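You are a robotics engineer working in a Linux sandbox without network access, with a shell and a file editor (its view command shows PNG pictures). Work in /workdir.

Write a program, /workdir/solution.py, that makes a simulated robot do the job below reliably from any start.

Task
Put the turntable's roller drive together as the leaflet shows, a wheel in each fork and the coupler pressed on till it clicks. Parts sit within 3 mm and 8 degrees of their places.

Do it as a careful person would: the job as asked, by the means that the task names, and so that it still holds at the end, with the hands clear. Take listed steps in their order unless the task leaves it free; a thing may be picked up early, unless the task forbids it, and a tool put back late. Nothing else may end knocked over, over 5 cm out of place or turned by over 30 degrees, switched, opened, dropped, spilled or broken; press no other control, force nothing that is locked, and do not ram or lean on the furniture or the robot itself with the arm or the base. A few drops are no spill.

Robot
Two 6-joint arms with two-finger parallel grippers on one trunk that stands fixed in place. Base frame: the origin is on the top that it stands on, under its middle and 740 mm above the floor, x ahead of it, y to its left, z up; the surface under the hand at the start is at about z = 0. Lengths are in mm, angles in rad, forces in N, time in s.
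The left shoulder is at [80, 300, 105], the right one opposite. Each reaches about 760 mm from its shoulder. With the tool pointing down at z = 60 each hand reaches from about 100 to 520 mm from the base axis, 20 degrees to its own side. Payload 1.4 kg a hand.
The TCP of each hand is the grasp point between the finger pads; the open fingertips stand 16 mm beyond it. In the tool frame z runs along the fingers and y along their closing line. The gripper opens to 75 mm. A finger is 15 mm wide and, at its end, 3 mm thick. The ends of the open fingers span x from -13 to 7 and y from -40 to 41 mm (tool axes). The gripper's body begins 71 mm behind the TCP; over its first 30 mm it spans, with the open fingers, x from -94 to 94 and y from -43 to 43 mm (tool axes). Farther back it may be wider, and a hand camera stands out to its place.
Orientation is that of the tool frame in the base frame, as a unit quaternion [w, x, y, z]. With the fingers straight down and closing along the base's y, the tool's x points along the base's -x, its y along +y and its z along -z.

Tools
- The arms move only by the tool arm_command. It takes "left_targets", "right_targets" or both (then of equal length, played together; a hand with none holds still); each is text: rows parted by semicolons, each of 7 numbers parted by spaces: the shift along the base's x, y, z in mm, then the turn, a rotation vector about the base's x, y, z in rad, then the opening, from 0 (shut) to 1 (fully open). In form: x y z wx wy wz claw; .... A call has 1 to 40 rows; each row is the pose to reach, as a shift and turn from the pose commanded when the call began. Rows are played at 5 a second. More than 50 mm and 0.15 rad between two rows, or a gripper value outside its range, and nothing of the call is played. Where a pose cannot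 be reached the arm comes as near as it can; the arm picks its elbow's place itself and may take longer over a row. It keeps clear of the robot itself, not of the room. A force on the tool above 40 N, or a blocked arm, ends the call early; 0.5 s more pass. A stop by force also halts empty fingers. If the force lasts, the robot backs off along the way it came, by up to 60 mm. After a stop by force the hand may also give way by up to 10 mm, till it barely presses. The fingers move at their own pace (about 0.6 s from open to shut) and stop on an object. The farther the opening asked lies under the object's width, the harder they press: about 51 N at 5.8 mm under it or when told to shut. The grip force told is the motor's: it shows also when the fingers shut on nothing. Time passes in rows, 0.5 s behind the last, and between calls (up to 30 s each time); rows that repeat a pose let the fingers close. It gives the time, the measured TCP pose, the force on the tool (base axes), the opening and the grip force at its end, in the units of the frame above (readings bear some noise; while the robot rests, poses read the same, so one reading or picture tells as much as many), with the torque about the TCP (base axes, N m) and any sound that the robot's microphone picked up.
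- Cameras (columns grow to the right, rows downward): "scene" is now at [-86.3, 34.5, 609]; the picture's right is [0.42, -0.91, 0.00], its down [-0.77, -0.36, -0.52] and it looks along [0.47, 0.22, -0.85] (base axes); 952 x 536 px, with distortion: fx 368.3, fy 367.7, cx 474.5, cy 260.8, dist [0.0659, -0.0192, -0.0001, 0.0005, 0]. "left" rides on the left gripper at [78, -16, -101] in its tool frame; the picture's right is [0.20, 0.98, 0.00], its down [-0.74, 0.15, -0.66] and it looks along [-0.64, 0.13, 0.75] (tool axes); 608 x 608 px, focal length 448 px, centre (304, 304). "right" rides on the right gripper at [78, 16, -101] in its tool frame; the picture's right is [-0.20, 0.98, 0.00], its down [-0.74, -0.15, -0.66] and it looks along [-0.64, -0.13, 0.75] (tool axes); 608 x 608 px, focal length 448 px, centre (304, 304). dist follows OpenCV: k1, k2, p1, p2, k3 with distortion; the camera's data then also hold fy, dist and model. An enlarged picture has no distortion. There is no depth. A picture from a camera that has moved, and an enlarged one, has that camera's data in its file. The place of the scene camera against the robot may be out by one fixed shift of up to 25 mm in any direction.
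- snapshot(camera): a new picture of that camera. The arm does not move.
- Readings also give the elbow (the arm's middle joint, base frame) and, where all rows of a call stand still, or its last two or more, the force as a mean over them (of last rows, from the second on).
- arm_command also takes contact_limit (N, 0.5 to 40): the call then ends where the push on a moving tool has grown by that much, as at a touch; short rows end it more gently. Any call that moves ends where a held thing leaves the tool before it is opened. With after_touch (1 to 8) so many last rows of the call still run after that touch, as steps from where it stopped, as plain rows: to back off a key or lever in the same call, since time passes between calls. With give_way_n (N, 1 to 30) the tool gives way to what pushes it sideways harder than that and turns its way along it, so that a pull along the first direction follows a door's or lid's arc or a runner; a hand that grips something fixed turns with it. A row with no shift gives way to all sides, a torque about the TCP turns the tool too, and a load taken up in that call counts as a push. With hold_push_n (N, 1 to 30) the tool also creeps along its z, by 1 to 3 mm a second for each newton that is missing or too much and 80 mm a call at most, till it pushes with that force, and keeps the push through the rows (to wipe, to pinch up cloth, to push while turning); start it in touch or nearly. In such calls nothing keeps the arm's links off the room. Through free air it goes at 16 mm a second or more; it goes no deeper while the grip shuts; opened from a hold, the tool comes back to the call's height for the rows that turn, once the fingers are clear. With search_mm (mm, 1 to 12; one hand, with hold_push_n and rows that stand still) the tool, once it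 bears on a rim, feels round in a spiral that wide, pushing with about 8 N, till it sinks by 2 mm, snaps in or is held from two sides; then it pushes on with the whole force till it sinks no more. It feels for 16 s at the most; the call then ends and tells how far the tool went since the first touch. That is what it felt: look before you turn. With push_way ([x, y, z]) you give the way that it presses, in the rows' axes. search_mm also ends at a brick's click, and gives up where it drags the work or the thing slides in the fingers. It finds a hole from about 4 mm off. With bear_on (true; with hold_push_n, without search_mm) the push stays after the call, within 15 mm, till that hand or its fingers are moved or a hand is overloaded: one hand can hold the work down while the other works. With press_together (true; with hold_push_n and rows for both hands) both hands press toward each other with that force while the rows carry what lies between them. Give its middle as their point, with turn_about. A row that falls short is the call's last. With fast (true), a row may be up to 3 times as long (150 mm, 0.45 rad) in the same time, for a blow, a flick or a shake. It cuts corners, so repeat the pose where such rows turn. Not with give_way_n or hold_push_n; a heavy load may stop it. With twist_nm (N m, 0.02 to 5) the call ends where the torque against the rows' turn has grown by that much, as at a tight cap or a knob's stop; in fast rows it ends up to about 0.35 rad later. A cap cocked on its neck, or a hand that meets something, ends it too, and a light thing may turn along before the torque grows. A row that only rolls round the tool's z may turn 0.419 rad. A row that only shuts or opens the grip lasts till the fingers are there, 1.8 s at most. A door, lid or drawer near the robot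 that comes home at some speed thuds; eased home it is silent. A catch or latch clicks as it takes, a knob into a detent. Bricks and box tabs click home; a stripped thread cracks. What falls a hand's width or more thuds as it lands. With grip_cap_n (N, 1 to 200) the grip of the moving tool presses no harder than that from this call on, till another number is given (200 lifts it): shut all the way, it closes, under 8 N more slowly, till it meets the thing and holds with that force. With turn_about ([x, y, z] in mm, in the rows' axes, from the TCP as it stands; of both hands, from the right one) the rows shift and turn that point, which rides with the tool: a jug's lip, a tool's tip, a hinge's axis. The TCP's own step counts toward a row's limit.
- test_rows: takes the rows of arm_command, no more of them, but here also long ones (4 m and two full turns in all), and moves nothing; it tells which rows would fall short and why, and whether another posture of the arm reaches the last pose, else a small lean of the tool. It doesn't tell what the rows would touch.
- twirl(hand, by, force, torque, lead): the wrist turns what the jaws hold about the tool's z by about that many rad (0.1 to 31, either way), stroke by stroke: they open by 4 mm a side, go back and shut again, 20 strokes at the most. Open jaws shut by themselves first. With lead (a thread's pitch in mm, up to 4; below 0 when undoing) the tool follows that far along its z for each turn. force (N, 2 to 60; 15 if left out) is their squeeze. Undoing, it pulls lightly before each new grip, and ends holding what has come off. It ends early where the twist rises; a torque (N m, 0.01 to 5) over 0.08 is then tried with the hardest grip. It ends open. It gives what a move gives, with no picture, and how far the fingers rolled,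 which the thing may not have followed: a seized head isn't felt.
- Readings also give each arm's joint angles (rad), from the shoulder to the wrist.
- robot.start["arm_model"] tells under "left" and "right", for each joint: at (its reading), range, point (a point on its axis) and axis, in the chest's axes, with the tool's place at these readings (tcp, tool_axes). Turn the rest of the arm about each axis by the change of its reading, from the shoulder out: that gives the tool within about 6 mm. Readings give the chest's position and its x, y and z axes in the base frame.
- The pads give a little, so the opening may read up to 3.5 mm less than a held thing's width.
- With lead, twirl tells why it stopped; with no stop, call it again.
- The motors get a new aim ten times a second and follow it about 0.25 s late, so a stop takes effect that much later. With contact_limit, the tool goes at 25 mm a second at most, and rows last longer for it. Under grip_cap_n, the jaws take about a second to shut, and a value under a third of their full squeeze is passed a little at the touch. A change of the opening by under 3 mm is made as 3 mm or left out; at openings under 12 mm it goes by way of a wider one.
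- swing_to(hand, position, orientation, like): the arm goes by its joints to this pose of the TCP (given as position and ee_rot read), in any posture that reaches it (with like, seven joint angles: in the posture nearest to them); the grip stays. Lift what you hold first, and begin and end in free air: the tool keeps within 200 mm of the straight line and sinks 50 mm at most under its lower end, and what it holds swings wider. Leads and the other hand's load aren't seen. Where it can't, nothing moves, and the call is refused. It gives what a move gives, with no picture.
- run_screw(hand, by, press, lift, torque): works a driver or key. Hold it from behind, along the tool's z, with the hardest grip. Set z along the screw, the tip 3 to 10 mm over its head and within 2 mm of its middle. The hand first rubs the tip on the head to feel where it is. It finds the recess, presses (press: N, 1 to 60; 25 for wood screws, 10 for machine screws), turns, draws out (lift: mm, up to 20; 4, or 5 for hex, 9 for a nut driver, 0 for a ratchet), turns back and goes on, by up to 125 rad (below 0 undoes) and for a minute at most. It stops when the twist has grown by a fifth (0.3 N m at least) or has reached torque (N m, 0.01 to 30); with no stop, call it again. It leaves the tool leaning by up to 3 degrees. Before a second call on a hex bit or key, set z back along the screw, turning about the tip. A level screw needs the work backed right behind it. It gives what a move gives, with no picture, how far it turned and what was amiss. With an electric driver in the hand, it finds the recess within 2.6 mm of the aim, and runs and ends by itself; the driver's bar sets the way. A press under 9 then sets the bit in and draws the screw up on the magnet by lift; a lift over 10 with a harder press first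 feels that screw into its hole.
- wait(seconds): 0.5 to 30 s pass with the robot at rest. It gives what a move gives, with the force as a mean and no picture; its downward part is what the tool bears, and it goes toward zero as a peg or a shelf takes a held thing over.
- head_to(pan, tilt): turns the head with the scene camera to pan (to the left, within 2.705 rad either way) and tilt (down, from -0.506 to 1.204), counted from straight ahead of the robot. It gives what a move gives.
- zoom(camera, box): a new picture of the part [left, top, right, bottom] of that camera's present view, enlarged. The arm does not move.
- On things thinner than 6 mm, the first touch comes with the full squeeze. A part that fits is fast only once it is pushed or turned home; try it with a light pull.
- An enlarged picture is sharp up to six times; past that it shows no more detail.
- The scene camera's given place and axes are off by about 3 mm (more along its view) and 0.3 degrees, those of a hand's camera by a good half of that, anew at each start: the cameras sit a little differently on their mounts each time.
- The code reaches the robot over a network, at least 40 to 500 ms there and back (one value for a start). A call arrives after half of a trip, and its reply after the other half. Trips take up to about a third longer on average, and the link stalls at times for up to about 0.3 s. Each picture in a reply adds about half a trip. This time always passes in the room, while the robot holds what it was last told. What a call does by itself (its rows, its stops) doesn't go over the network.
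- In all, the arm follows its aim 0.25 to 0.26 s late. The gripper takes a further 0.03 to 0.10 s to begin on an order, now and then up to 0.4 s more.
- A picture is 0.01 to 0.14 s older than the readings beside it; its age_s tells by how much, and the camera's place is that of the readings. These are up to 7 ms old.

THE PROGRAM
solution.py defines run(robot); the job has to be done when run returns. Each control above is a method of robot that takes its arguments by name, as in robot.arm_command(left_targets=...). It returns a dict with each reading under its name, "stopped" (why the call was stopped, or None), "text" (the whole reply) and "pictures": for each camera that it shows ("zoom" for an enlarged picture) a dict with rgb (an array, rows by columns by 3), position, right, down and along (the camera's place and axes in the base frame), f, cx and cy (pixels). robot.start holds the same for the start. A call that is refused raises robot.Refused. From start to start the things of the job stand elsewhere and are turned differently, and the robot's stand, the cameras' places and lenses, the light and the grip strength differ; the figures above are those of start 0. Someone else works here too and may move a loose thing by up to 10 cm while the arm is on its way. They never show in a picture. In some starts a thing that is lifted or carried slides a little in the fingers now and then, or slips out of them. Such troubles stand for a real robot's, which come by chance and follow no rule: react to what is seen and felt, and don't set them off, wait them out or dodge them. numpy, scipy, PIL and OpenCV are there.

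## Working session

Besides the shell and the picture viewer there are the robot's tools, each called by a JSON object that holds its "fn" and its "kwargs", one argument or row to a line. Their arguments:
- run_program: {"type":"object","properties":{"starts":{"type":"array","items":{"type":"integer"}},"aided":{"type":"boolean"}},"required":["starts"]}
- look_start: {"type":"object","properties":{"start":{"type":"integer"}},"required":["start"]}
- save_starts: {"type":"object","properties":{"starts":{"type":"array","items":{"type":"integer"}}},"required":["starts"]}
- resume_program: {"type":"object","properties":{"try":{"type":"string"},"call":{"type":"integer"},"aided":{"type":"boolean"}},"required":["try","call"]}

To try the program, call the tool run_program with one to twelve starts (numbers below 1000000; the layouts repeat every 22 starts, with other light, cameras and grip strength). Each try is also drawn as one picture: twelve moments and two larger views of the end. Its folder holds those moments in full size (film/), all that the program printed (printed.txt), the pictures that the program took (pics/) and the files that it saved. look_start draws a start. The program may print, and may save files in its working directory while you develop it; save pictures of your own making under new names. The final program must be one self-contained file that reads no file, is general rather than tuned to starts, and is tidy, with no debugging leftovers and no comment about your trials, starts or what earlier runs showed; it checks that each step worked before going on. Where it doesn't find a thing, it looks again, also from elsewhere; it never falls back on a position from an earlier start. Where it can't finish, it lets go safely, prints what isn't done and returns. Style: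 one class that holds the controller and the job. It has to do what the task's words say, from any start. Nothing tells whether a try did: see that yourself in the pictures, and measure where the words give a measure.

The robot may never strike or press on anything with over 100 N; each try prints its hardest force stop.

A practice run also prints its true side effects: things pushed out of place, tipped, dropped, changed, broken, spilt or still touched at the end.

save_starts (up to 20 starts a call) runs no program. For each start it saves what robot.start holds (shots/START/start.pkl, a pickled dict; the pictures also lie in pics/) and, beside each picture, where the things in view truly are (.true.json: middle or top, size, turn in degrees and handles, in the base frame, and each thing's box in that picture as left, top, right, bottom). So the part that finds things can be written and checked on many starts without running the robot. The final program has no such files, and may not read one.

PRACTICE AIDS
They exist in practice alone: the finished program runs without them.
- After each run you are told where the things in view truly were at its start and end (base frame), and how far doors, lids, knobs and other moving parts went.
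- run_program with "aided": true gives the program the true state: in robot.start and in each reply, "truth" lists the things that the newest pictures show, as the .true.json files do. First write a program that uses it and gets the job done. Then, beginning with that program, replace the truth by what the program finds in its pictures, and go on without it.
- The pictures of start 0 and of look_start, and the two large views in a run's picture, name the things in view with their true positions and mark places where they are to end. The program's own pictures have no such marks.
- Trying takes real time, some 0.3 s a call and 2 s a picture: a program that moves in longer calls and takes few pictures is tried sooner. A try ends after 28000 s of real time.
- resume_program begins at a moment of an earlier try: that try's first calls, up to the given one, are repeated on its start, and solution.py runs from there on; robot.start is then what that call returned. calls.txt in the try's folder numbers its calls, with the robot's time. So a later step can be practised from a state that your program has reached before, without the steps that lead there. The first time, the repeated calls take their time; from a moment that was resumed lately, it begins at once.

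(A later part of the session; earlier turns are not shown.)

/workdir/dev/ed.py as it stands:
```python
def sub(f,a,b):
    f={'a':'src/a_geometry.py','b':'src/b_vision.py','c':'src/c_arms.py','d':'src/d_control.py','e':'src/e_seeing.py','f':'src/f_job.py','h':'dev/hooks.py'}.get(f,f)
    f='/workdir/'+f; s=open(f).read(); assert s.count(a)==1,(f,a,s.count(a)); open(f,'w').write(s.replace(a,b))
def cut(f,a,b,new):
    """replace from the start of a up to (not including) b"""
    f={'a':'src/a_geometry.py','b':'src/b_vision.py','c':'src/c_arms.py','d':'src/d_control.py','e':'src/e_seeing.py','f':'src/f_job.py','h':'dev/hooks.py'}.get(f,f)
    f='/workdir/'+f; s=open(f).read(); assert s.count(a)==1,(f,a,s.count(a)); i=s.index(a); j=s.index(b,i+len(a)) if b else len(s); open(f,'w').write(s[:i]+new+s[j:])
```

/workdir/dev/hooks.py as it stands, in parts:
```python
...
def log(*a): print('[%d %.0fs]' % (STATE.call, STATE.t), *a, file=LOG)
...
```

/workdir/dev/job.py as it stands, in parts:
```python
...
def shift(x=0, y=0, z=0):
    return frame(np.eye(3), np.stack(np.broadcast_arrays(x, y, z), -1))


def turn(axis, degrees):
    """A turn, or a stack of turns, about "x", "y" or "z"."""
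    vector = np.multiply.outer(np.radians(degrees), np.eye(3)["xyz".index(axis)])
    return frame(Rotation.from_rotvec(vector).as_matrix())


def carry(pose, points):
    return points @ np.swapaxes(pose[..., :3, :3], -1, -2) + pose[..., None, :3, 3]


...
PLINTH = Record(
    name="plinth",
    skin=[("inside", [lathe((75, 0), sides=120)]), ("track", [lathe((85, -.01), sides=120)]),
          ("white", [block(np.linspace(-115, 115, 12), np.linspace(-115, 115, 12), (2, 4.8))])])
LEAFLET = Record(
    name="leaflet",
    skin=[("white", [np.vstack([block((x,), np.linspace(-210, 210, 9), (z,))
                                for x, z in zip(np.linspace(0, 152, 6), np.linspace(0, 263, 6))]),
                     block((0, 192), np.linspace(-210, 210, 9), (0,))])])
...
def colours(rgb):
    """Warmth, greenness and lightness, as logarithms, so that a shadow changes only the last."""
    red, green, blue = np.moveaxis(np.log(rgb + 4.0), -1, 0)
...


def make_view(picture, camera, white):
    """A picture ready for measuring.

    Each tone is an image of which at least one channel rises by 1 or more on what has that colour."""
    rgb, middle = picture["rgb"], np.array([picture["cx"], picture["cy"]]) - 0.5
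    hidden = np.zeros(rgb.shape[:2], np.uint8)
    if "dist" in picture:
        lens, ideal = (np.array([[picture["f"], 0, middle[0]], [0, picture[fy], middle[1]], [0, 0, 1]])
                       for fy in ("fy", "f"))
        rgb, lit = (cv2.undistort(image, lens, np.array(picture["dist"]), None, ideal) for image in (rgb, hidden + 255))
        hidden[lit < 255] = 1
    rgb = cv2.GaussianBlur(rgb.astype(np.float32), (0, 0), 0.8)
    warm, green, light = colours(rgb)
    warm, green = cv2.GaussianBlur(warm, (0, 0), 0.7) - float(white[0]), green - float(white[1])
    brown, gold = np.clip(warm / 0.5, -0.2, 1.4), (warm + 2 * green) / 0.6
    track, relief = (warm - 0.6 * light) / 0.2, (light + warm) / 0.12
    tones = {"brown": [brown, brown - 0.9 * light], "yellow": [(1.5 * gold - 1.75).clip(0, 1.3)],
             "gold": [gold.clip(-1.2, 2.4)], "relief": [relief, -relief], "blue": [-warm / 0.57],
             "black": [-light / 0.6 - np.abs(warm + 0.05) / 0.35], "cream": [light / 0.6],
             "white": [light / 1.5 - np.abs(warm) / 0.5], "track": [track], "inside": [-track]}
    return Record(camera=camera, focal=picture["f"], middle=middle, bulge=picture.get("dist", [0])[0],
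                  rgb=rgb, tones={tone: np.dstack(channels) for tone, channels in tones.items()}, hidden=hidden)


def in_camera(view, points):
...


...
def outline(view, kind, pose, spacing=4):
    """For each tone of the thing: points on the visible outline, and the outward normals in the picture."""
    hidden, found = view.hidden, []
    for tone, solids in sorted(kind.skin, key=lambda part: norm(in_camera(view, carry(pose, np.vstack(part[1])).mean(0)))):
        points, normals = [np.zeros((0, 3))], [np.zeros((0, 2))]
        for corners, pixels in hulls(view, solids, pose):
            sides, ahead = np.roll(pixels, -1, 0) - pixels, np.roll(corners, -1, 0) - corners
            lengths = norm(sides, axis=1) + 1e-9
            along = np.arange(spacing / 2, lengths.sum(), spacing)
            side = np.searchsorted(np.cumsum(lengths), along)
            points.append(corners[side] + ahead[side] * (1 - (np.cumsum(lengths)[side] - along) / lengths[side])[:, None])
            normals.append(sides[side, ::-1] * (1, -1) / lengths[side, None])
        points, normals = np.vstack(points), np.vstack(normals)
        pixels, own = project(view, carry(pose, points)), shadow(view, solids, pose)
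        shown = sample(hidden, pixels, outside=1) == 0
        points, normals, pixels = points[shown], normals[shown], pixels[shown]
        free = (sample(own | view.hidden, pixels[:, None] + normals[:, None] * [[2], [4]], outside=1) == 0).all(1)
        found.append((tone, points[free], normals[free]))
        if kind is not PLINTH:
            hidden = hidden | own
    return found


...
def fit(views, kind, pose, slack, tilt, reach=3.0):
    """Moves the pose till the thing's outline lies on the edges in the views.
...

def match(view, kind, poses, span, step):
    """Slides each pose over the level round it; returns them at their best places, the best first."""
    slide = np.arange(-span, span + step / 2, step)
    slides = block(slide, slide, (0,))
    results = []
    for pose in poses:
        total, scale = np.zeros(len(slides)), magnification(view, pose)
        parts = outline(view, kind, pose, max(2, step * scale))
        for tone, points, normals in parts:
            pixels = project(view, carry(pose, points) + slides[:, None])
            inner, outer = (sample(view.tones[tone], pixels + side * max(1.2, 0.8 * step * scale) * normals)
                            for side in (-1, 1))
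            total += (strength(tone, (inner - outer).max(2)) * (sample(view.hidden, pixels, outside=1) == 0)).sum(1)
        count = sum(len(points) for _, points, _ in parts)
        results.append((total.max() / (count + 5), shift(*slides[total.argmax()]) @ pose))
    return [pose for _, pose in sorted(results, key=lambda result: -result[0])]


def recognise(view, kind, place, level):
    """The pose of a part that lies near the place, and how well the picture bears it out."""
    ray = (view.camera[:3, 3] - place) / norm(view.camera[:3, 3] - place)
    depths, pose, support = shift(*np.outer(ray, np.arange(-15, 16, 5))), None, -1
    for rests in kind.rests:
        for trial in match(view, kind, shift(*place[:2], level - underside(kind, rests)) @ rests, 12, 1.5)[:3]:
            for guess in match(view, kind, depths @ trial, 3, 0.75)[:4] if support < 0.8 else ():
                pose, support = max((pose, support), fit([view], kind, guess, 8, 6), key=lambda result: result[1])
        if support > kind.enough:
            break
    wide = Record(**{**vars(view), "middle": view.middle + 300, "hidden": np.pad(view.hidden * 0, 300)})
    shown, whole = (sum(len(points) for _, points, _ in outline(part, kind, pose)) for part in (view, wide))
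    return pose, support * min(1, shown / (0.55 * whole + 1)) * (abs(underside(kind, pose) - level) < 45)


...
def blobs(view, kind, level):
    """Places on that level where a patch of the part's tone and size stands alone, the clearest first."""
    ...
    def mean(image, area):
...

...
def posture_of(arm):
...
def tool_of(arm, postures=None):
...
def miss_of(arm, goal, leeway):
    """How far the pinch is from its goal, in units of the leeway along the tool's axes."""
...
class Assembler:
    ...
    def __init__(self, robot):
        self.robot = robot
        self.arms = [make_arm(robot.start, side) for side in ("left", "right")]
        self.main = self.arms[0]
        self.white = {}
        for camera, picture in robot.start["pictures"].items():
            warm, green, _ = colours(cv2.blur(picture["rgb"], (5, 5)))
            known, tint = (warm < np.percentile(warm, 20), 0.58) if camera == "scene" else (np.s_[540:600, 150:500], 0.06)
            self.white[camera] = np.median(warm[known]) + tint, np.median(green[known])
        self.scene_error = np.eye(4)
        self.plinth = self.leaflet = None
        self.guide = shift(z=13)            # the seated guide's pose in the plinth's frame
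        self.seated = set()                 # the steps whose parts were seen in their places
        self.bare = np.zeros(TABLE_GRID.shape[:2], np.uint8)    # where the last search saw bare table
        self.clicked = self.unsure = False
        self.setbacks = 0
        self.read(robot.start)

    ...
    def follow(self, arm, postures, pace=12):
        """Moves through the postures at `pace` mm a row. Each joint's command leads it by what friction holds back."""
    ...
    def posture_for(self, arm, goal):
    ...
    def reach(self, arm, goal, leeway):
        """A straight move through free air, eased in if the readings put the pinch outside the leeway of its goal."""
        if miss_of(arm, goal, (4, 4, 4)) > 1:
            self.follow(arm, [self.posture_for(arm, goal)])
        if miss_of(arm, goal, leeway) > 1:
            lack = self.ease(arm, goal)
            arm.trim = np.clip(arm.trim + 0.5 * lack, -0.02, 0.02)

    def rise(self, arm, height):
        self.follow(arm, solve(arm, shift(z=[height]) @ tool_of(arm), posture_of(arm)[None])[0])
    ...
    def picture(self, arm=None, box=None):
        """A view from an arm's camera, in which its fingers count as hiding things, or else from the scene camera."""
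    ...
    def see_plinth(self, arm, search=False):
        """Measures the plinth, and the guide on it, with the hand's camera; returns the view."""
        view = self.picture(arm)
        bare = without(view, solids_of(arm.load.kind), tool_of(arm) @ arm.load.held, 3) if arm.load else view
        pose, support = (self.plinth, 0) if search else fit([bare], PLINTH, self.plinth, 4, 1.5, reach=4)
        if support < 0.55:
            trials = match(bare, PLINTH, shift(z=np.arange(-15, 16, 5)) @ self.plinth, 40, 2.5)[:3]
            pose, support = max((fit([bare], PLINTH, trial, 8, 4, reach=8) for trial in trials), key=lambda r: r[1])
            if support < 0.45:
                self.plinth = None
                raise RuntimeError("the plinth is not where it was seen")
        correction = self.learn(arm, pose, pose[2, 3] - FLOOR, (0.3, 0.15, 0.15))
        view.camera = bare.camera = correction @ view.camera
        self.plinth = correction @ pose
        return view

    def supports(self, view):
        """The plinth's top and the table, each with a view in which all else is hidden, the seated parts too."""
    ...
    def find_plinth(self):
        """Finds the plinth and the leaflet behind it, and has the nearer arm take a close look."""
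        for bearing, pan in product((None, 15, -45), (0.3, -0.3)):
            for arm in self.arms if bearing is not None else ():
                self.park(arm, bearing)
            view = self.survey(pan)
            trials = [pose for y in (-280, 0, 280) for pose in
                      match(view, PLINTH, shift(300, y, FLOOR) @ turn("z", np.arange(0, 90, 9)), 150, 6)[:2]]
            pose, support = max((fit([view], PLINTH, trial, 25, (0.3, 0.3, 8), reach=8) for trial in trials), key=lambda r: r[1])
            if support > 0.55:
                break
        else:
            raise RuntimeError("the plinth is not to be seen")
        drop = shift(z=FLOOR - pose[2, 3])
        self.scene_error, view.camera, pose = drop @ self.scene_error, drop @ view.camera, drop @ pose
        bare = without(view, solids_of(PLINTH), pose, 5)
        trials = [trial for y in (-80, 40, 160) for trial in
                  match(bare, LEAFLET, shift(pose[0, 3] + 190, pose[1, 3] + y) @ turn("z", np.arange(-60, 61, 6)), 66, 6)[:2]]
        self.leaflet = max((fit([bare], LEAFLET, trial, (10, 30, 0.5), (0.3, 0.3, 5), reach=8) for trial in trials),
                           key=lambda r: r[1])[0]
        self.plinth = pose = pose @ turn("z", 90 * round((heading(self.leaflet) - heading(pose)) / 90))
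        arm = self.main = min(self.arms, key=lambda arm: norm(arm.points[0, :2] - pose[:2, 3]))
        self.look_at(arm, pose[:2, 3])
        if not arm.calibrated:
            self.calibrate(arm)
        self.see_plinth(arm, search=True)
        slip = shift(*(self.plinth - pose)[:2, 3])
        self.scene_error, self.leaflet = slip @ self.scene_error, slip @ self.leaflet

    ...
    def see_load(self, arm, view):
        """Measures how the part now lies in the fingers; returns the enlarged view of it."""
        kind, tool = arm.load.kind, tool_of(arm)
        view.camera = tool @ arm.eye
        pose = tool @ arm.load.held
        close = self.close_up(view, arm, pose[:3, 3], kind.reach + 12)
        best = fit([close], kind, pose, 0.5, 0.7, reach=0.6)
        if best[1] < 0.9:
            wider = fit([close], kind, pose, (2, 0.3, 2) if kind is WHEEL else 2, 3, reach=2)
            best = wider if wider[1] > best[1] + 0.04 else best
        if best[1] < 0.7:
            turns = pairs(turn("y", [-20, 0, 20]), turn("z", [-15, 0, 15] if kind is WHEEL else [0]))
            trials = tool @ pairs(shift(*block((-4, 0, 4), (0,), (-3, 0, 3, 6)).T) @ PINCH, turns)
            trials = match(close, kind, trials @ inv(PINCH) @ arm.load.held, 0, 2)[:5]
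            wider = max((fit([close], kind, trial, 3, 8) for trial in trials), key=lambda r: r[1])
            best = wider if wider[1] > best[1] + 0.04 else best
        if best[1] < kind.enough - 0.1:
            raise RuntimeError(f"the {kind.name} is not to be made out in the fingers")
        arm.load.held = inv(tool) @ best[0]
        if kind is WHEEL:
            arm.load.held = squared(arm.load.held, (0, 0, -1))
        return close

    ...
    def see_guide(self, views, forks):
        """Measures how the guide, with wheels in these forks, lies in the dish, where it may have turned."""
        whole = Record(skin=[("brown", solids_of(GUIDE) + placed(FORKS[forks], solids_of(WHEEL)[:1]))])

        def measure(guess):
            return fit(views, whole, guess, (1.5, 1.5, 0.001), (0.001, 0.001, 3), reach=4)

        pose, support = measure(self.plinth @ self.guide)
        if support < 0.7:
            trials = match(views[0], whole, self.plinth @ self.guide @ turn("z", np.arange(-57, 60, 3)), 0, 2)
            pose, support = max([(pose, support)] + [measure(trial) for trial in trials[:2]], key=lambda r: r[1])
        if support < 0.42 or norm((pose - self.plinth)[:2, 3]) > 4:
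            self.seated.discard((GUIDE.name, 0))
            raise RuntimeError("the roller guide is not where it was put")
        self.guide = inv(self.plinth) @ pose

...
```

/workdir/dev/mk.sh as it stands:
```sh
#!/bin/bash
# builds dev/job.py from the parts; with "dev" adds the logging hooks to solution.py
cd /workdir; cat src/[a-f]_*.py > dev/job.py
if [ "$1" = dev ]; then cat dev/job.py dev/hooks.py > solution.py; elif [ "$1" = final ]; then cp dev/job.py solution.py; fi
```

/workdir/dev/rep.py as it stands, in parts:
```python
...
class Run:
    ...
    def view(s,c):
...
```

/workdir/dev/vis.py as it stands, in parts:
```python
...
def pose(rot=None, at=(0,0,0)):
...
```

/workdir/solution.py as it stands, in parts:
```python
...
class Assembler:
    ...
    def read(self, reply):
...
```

View /workdir/dev/a.png

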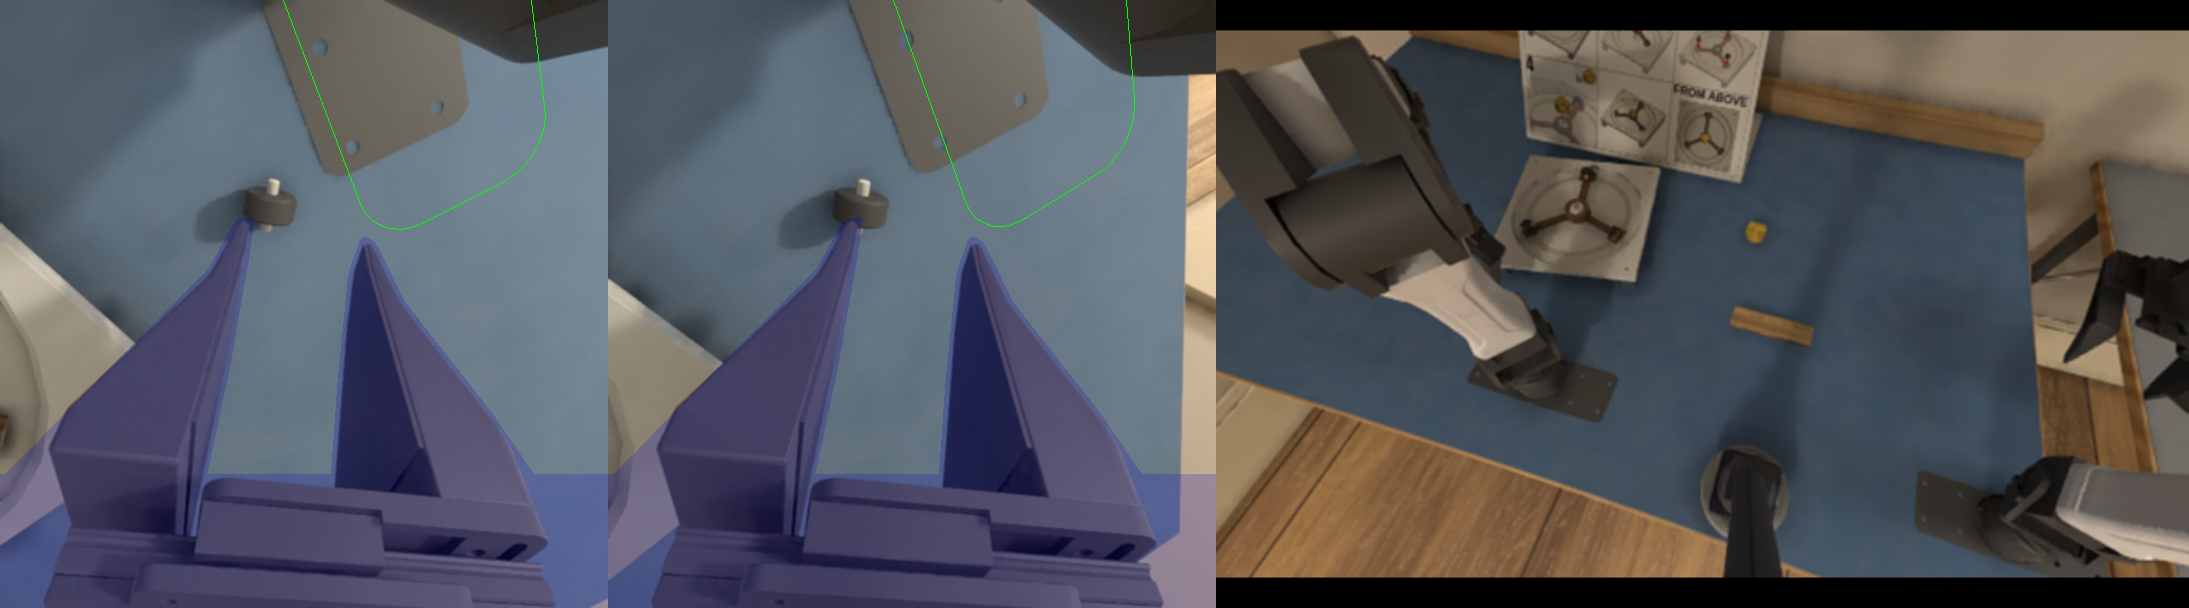

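```bash
cd /workdir; python - <<'E'
import re,glob,numpy as np
out=[]
for f in sorted(glob.glob('runs/02[245]_*/log.txt')):
    prev=''
    for l in open(f):
        m=re.search(r'(follow|ease) (\w) .*dq \[([^\]]*)\].*F \[([^\]]*)\]',l)
        if m:
            dq=np.array([float(x) for x in m[3].split()]); F=[float(x) for x in m[4].split(',')]
            out.append((np.abs(dq).max(),f[5:-8],l.split()[0],m[1],dq,F))
a=np.array([o[0] for o in out]); print(len(a),np.percentile(a,[50,90,99]))
for o in sorted(out,key=lambda o:-o[0]):
    if o[0]>15 and not (o[1]=='025_start1' and 270<int(o[2][1:])<330): print(*o)
F=np.array([o[5] for o in out if o[0]<15]); print(np.percentile(F[:,2],[0,1,50,99,100]))
E
```

```text
2979 [ 6. 11. 35.]
62.0 022_start17 [74 follow [  2. -37.  62. -28.   3.  -3.] [-2.0, 3.3, -0.4]
45.0 024_start3 [88 follow [ -1.  14. -45.  22.  -3.  -4.] [1.8, -1.8, -0.3]
42.0 022_start18 [174 follow [ -4.  -2. -36.  42.  -6.  -6.] [0.3, 1.5, 12.9]
41.0 024_start3 [84 follow [  3.  16. -41.  20.   1.   1.] [1.6, -2.7, 1.3]
38.0 022_start14 [204 follow [ -1. -32.  38. -23.   2.   1.] [-2.3, 3.1, -0.3]
38.0 022_start14 [222 follow [ -2. -14.  38. -22.   0.  -0.] [-0.2, 0.7, -0.3]
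37.0 022_start18 [187 ease [ -1. -13. -30.  37. -13.  -1.] [-1.8, 2.0, 17.3]
37.0 022_start18 [196 ease [ -1. -11. -30.  37. -12.  -1.] [-1.4, 1.9, 16.5]
37.0 022_start18 [198 follow [ -1. -11. -31.  37. -10.  -0.] [-1.9, 3.3, 20.3]
35.0 022_start18 [202 ease [  1. -16. -26.  35. -11.  -1.] [-2.5, 1.8, 17.0]
35.0 024_start10 [304 follow [ -1. -13. -16.  35.  -2.   0.] [-1.5, -3.1, 7.2]
34.0 022_start18 [181 ease [ -0. -15. -26.  34. -12.   1.] [-0.3, 4.0, 17.1]
34.0 022_start18 [189 follow [ -2. -10. -30.  34. -10.  -1.] [-1.6, 3.5, 20.4]
34.0 022_start18 [192 follow [ -1. -14. -27.  34.  -9.  -0.] [-1.4, 3.8, 21.1]
34.0 022_start18 [193 ease [  1. -18. -27.  34.  -9.  -0.] [-1.5, 2.2, 15.9]
33.0 022_start18 [183 follow [ -2. -11. -29.  33. -10.  -0.] [-2.1, 4.5, 21.3]
33.0 022_start18 [195 follow [  1. -14. -26.  33.  -8.   0.] [-0.9, 2.7, 19.8]
33.0 022_start18 [199 ease [ -1. -18. -27.  33. -12.  -0.] [-1.4, 2.6, 17.5]
33.0 022_start18 [201 follow [ -1. -14. -26.  33. -11.  -0.] [-2.0, 2.6, 20.1]
32.0 022_start18 [184 ease [ -2. -18. -27.  32. -10.  -1.] [-1.8, 3.1, 18.7]
32.0 022_start18 [186 follow [ -1. -14. -26.  32.  -9.  -1.] [-1.7, 2.8, 20.9]
32.0 022_start18 [190 ease [ -2. -15. -26.  32. -12.  -1.] [-1.0, 3.7, 17.7]
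32.0 024_start4 [279 follow [ -1.  -1.  32. -19.  -2.   0.] [-0.3, -1.3, -1.6]
31.0 022_start18 [175 ease [ -3. -18. -26.  31. -12.  -8.] [-0.8, 1.1, 9.7]
31.0 022_start18 [177 follow [ -5. -14. -26.  31. -13.  -8.] [-1.1, 2.5, 15.7]
31.0 025_start43 [213 follow [  0.  12. -31.  14.   2.   2.] [-2.3, -1.1, -0.3]
30.0 025_start43 [214 follow [  0.  17. -30.  19.   2.   2.] [2.3, 1.6, 1.0]
29.0 022_start18 [180 follow [ -4. -19. -23.  29. -12.  -4.] [-1.5, 3.6, 19.9]
29.0 024_start10 [141 follow [  0.  17. -29.  23.   2.  -2.] [3.2, 0.1, -0.1]
28.0 022_start18 [178 ease [ -6. -21. -23.  28. -16.  -8.] [-1.5, 0.6, 13.4]
28.0 025_start43 [39 follow [  5.  10. -28.  19.  -1.   1.] [-2.0, -1.9, -0.3]
27.0 022_start18 [213 follow [  2.  27.  18. -23.   7.   2.] [0.2, 0.1, 1.2]
26.0 025_start5 [163 follow [ -1. -13. -12.  26.  -0.  -1.] [0.6, 0.5, 6.4]
25.0 022_start19 [175 follow [  1. -19.  25. -18.   4.  -0.] [-1.3, 3.6, -1.3]
25.0 022_start19 [187 follow [ -0.  -9.  25. -19.  -0.  -2.] [-0.1, 1.5, -0.8]
24.0 022_start14 [228 follow [ -2.   3. -13.  24.   2.   1.] [0.6, -0.3, 3.3]
24.0 022_start19 [59 follow [  2. -16.  24. -17.  -3.   2.] [0.4, 1.8, 0.2]
24.0 025_start11 [190 follow [ -5. -17.  24. -18.   2.   3.] [-3.3, 2.7, -0.7]
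23.0 022_start18 [204 follow [  3.  18.  23. -18.   7.   3.] [-0.1, 0.3, -1.8]
23.0 022_start18 [214 ease [  6.  23.  20. -21.  17.   6.] [-0.8, -0.4, -0.5]
23.0 022_start18 [231 follow [  1.   3.  14. -23.  -1.   5.] [2.4, 0.5, -0.2]
22.0 022_start14 [193 follow [ -2.  -4.  22. -10.  -0.  -3.] [2.1, -3.7, 0.3]
22.0 024_start6 [88 follow [ -0. -21.  22. -17.  -0.   2.] [-3.3, 0.9, -1.2]
22.0 025_start17 [82 follow [ -0. -22.  11.  -8.   2.  -6.] [-1.1, 2.6, -0.8]
22.0 025_start21 [238 follow [ -1. -19.  22. -15.   5.   4.] [-2.4, -2.0, -1.0]
21.0 022_start17 [87 follow [ -2. -21.  14. -10.   0.   0.] [-2.7, 3.6, -0.8]
21.0 022_start18 [226 follow [  2.  10.  14. -21.  -1.   3.] [0.3, 0.1, -1.3]
21.0 024_start4 [275 follow [ -0. -18.  21. -16.  -3.  -7.] [0.2, 0.8, 0.6]
21.0 024_start7 [136 follow [  1.   1. -21.  20.   4.   2.] [1.6, -3.8, 1.5]
21.0 025_start11 [90 follow [ -5.   3. -21.  10.  -2.  -2.] [0.0, -1.6, 0.9]
21.0 025_start5 [96 follow [ -2.  -6.  21. -16.   0.  -2.] [0.8, -1.1, -0.3]
20.0 022_start1 [55 follow [ 2. -8. 20. -9.  2.  2.] [-3.6, -3.9, -1.7]
20.0 022_start10 [67 follow [  0.   6. -20.  16.  -2.   2.] [-1.5, -3.8, -1.6]
20.0 022_start18 [228 follow [ -1.   4.  11. -20.  -2.  -2.] [0.8, -0.1, 0.5]
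20.0 024_start6 [22 follow [ -2. -20.   9.  -4.  -0.  -1.] [-1.2, -3.0, -1.4]
20.0 025_start12 [190 follow [ -6. -20.   6.  -6.  -4. -11.] [1.1, -0.4, 2.2]
20.0 025_start9 [110 follow [  0. -10.  20.  -9.   0.  -2.] [-4.0, 4.3, -2.1]
19.0 022_start14 [226 follow [ 0. 19. -4.  5.  5. -2.] [1.1, -2.4, -0.6]
19.0 022_start18 [232 ease [  7.   8.  10. -19.   1.  12.] [0.3, 1.0, 0.2]
19.0 024_start10 [167 follow [ -2. -15.  19. -12.  -0.  -0.] [-6.3, 0.9, -1.7]
19.0 024_start43 [143 follow [  8.   3. -19.  13.  -0.   8.] [-2.0, 1.4, -0.5]
19.0 025_start13 [98 follow [ -2. -16.  19. -15.   1.   1.] [1.1, -0.1, 1.2]
19.0 025_start17 [195 follow [ -1. -15.  19.  -8.  -4.   1.] [-1.4, -1.7, -0.6]
19.0 025_start43 [215 follow [  0.   8. -19.  14.  -0.   0.] [4.8, 4.0, 2.6]
18.0 022_start10 [82 follow [  0.  11. -16.  18.   0.   2.] [1.8, 2.3, 0.9]
18.0 022_start8 [174 ease [ 1. -8. -8. 18. -1.  1.] [-0.5, 1.1, 2.2]
18.0 024_start2 [130 follow [ -3. -18.   8.  -6.   0.  -1.] [0.7, -1.3, 1.5]
18.0 024_start43 [39 follow [  5.   5. -18.  15.   1.   5.] [-0.9, -1.0, -0.6]
18.0 025_start11 [194 follow [ -3.  -8.   6. -18.   3.  -1.] [-0.1, 0.3, 0.5]
18.0 025_start11 [196 follow [  0.   1.  18. -12.  -2.  -4.] [-0.5, -0.4, -1.7]
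18.0 025_start9 [147 follow [ -2.  18. -13.  -4.  -4.  -6.] [1.6, -2.2, -0.1]
17.0 022_start14 [111 follow [  0.   7. -17.   7.   2.   4.] [3.2, -2.3, 0.5]
17.0 022_start16 [127 follow [ -0. -17.  17. -14.   2.   1.] [1.7, -2.0, 0.7]
17.0 022_start17 [176 follow [ -0. -13.  -5.  17.  -3.  -1.] [-0.2, 0.2, 5.3]
17.0 024_start10 [178 follow [ -1.  -5.  17. -10.  -2.   0.] [-2.2, 1.4, -2.0]
17.0 024_start3 [269 follow [ 2. 17. -5. -1. -0.  0.] [-1.4, 0.6, -0.9]
17.0 024_start4 [251 follow [ -4. -16.  17. -11.  -0.   0.] [-3.0, -1.1, -2.5]
17.0 024_start4 [257 follow [ -5. -17.  14.  -7.  -4.  -0.] [-0.9, -0.9, 1.6]
17.0 025_start1 [40 follow [ -1. -17.  15. -11.   2.  -2.] [-2.2, -1.7, -0.8]
17.0 025_start11 [84 follow [ -5.   4. -17.  -2.  -1.  -6.] [0.8, 0.0, 1.9]
17.0 025_start43 [362 follow [ 9. -5. -0.  5.  8. 17.] [-2.6, -1.4, -1.7]
16.0 022_start10 [51 follow [ -2.   5. -13.  16.  -4.   2.] [-1.7, -2.1, -1.4]
16.0 022_start14 [197 follow [  1.  14. -16.  14.   6.   0.] [-1.2, 3.4, -1.9]
16.0 022_start16 [125 follow [ -2. -16.  12.  -8.  -2.   3.] [0.0, -0.9, 0.1]
16.0 022_start17 [128 follow [  0.  -2. -16.   8.  -3.  -2.] [-0.2, -0.9, 1.3]
16.0 022_start18 [208 follow [ -1.  13.  13. -16.   1.  -1.] [0.2, -0.7, 0.0]
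16.0 022_start18 [216 follow [ -1.   2.  16. -11.   7.  -1.] [0.2, 0.1, -1.5]
16.0 024_start10 [303 follow [ 5.  3. -7. 16. -2.  2.] [-0.2, 0.4, 0.9]
16.0 024_start2 [29 follow [ -2.   4. -16.  12.  -4.  -2.] [-2.2, -5.4, -1.7]
16.0 024_start4 [277 follow [  1. -16.   7.  -0.  -0.  -0.] [-1.2, -1.7, 3.8]
16.0 024_start6 [239 follow [ -1. -14.  16. -11.   0.   2.] [-1.2, 0.2, 0.4]
16.0 025_start12 [149 follow [  4. -16.  11.  -5.  -0.   6.] [0.8, -0.3, 0.6]
16.0 025_start21 [239 follow [  1.   4. -15.  16.  -0.  -3.] [-1.2, -1.5, 0.2]
16.0 025_start9 [34 follow [ -2.   4. -16.  10.   2.  -2.] [0.3, -0.1, -0.1]
[-2.8 -2.1  0.   2.3  6.8]
```

```bash
cd /workdir; . dev/env; python - <<'E'
from ed import *
sub('d','''            self.follow(arm, [self.posture_for(arm, goal)])
        if miss_of(arm, goal, leeway) > 1:
''','''            self.follow(arm, [self.posture_for(arm, goal)])
        if arm.push > 8 and (tool_of(arm) - goal)[2, 3] > 4:
            arm.shunned = np.vstack([arm.shunned, posture_of(arm)])
            raise RuntimeError(f"something is in the way of the {arm.side} hand")
        if miss_of(arm, goal, leeway) > 1:
''')
E
dev/mk.sh; awk 'length>120{print FILENAME":"FNR": "length": "$0}' src/*.py; python -m pyflakes dev/job.py 2>&1 | head; wc dev/job.py
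```

```text
src/a_geometry.py:113: 132: # background round it, and `rests` the ways in which it can lie, the usual one first. A part's origin is where the fingers pinch it.
src/b_vision.py:90: 123:     for tone, solids in sorted(kind.skin, key=lambda part: norm(in_camera(view, carry(pose, np.vstack(part[1])).mean(0)))):
src/b_vision.py:97: 122:             points.append(corners[side] + ahead[side] * (1 - (np.cumsum(lengths)[side] - along) / lengths[side])[:, None])
src/c_arms.py:13: 124: ARM_BASES = [(shift(60, y), half, radius) for y in (300, -300) for half, radius in (((0, 0, 115), 48), ((17, 100, 48), 19))]
src/d_control.py:17: 122:             known, tint = (warm < np.percentile(warm, 20), 0.58) if camera == "scene" else (np.s_[540:600, 150:500], 0.06)
src/d_control.py:174: 123:         corners = np.concatenate([np.tile(ends[0], (count, 1, 1)), vias[:, [0, 2, 3, 1]], np.tile(goal, (count, 1, 1))], 1)
src/e_seeing.py:74: 126:         places = [place for level, part in self.supports(view) for place in blobs(part, kind, level)[:4 if level == 0 else 2]]
src/e_seeing.py:131: 129:             pose, support = max((fit([view], PLINTH, trial, 25, (0.3, 0.3, 8), reach=8) for trial in trials), key=lambda r: r[1])
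src/e_seeing.py:140: 126:                   match(bare, LEAFLET, shift(pose[0, 3] + 190, pose[1, 3] + y) @ turn("z", np.arange(-60, 61, 6)), 66, 6)[:2]]
python3.13: No module named pyflakes
 1249  8087 66551 dev/job.py
```

```bash
cd /workdir; . dev/env; python - <<'E'
from ed import *
sub('a','''# background round it, and `rests` the ways in which it can lie, the usual one first. A part's origin is where the fingers pinch it.
''','''# background round it, `rests` the ways in which it can lie (the usual one first), `likeness` the turns that
# leave it the same, and `stages` the heights and leeways at which it is lined up over its seat.
# A part's origin is where the fingers pinch it.
''')
sub('b','''    hidden, found = view.hidden, []
    for tone, solids in sorted(kind.skin, key=lambda part: norm(in_camera(view, carry(pose, np.vstack(part[1])).mean(0)))):
''','''    hidden, found = view.hidden, []
    camera = (inv(pose) @ view.camera)[:3, 3]
    for tone, solids in sorted(kind.skin, key=lambda part: norm(np.vstack(part[1]).mean(0) - camera)):
''')
sub('b','''            points.append(corners[side] + ahead[side] * (1 - (np.cumsum(lengths)[side] - along) / lengths[side])[:, None])
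''','''            share = 1 - (np.cumsum(lengths)[side] - along) / lengths[side]
            points.append(corners[side] + ahead[side] * share[:, None])
''')
sub('b','''def match(view, kind, poses, span, step):''','''def best_of(fits):
    return max(fits, key=lambda result: result[1])


def match(view, kind, poses, span, step):''')
sub('b','''pose, support = max((pose, support), fit([view], kind, guess, 8, 6), key=lambda result: result[1])''','''pose, support = best_of([(pose, support), fit([view], kind, guess, 8, 6)])''')
sub('c','''ARM_BASES = [(shift(60, y), half, radius) for y in (300, -300) for half, radius in (((0, 0, 115), 48), ((17, 100, 48), 19))]''',
'''ARM_BASES = [(shift(60, y), *size) for y in (300, -300) for size in (((0, 0, 115), 48), ((17, 100, 48), 19))]''')
cut('d','''        self.white = {}''','''        self.scene_error''','''        self.white = {camera: white_of(camera, picture) for camera, picture in robot.start["pictures"].items()}
''')
sub('b','''def make_view(picture, camera, white):''','''def white_of(camera, picture):
    """A camera's colour cast, from the blue table or, for a hand's camera, from the dark gripper."""
    warm, green, _ = colours(cv2.blur(picture["rgb"], (5, 5)))
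    known, tint = (warm < np.percentile(warm, 20), 0.58) if camera == "scene" else (np.s_[540:600, 150:500], 0.06)
    return np.median(warm[known]) + tint, np.median(green[known])


def make_view(picture, camera, white):''')
sub('d','''        corners = np.concatenate([np.tile(ends[0], (count, 1, 1)), vias[:, [0, 2, 3, 1]], np.tile(goal, (count, 1, 1))], 1)
''','''        corners = np.concatenate([np.tile(ends, (count, 1, 1)), vias], 1)[:, [0, 2, 4, 5, 3, 1]]
''')
sub('e','''        places = [place for level, part in self.supports(view) for place in blobs(part, kind, level)[:4 if level == 0 else 2]]
''','''        places = [place for level, part in self.supports(view) for place in blobs(part, kind, level)[:2 if level else 4]]
''')
sub('e','''pose, support = max((fit([view], PLINTH, trial, 25, (0.3, 0.3, 8), reach=8) for trial in trials), key=lambda r: r[1])''','''pose, support = best_of(fit([view], PLINTH, trial, 25, (0.3, 0.3, 8), reach=8) for trial in trials)''')
sub('e','''pose, support = max((fit([bare], PLINTH, trial, 8, 4, reach=8) for trial in trials), key=lambda r: r[1])''','''pose, support = best_of(fit([bare], PLINTH, trial, 8, 4, reach=8) for trial in trials)''')
cut('e','''        trials = [trial for y in (-80, 40, 160)''','''        self.plinth = pose = pose @ turn''','''        behind = shift(pose[0, 3] + 190, pose[1, 3]) @ turn("z", np.arange(-60, 61, 6))
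        trials = [trial for y in (-80, 40, 160) for trial in match(bare, LEAFLET, shift(y=y) @ behind, 66, 6)[:2]]
        self.leaflet = best_of(fit([bare], LEAFLET, trial, (10, 30, 0.5), (0.3, 0.3, 5), reach=8) for trial in trials)[0]
''')
sub('f','''wider = max((fit([close], kind, trial, 3, 8) for trial in trials), key=lambda r: r[1])''','''wider = best_of(fit([close], kind, trial, 3, 8) for trial in trials)''')
sub('f','''pose, support = max([(pose, support)] + [measure(trial) for trial in trials[:2]], key=lambda r: r[1])''','''pose, support = best_of([(pose, support), *map(measure, trials[:2])])''')
E
dev/mk.sh; awk 'length>120{print FILENAME":"FNR": "length": "$0}' src/*.py; grep -n "lambda r" src/*.py
```

```text
src/e_seeing.py:74: 121:         places = [place for level, part in self.supports(view) for place in blobs(part, kind, level)[:2 if level else 4]]
src/e_seeing.py:141: 121:         self.leaflet = best_of(fit([bare], LEAFLET, trial, (10, 30, 0.5), (0.3, 0.3, 5), reach=8) for trial in trials)[0]
src/b_vision.py:182:    return max(fits, key=lambda result: result[1])
src/b_vision.py:200:    return [pose for _, pose in sorted(results, key=lambda result: -result[0])]
```

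```bash
cd /workdir; . dev/env; python - <<'E'
from ed import *
sub('e','''        places = [place for level, part in self.supports(view) for place in blobs(part, kind, level)[:2 if level else 4]]
''','''        places = [place for level, part in self.supports(view)
                  for place in blobs(part, kind, level)[:2 if level else 4]]
''')
sub('e','''        self.leaflet = best_of(fit([bare], LEAFLET, trial, (10, 30, 0.5), (0.3, 0.3, 5), reach=8) for trial in trials)[0]
''','''        self.leaflet, _ = best_of(fit([bare], LEAFLET, trial, (10, 30, 0.5), (0.3, 0.3, 5), 8) for trial in trials)
''')
E
dev/mk.sh final; python dev/t_sd.py; python - <<'E'
import ast,re
s=open('/workdir/solution.py').read(); t=ast.parse(s)
names=[n.name for n in ast.walk(t) if isinstance(n,(ast.FunctionDef,))]+[x.id for n in t.body if isinstance(n,ast.Assign) for x in n.targets if isinstance(x,ast.Name)]
print([n for n in names if len(re.findall(r'\b'+n+r'\b',s))<2])
E
```

```text
024_start21 226 goal [161.  -8.  33.] lean 7 part tilt 0 skew 30 0.3248598575592041
024_start18 246 goal [105. -37.  29.] lean 37 part tilt 15 skew 53 0.643474817276001
024_start43 270 goal [161.  -7.  32.] lean 9 part tilt 0 skew 27 0.3631751537322998
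['__init__']
```

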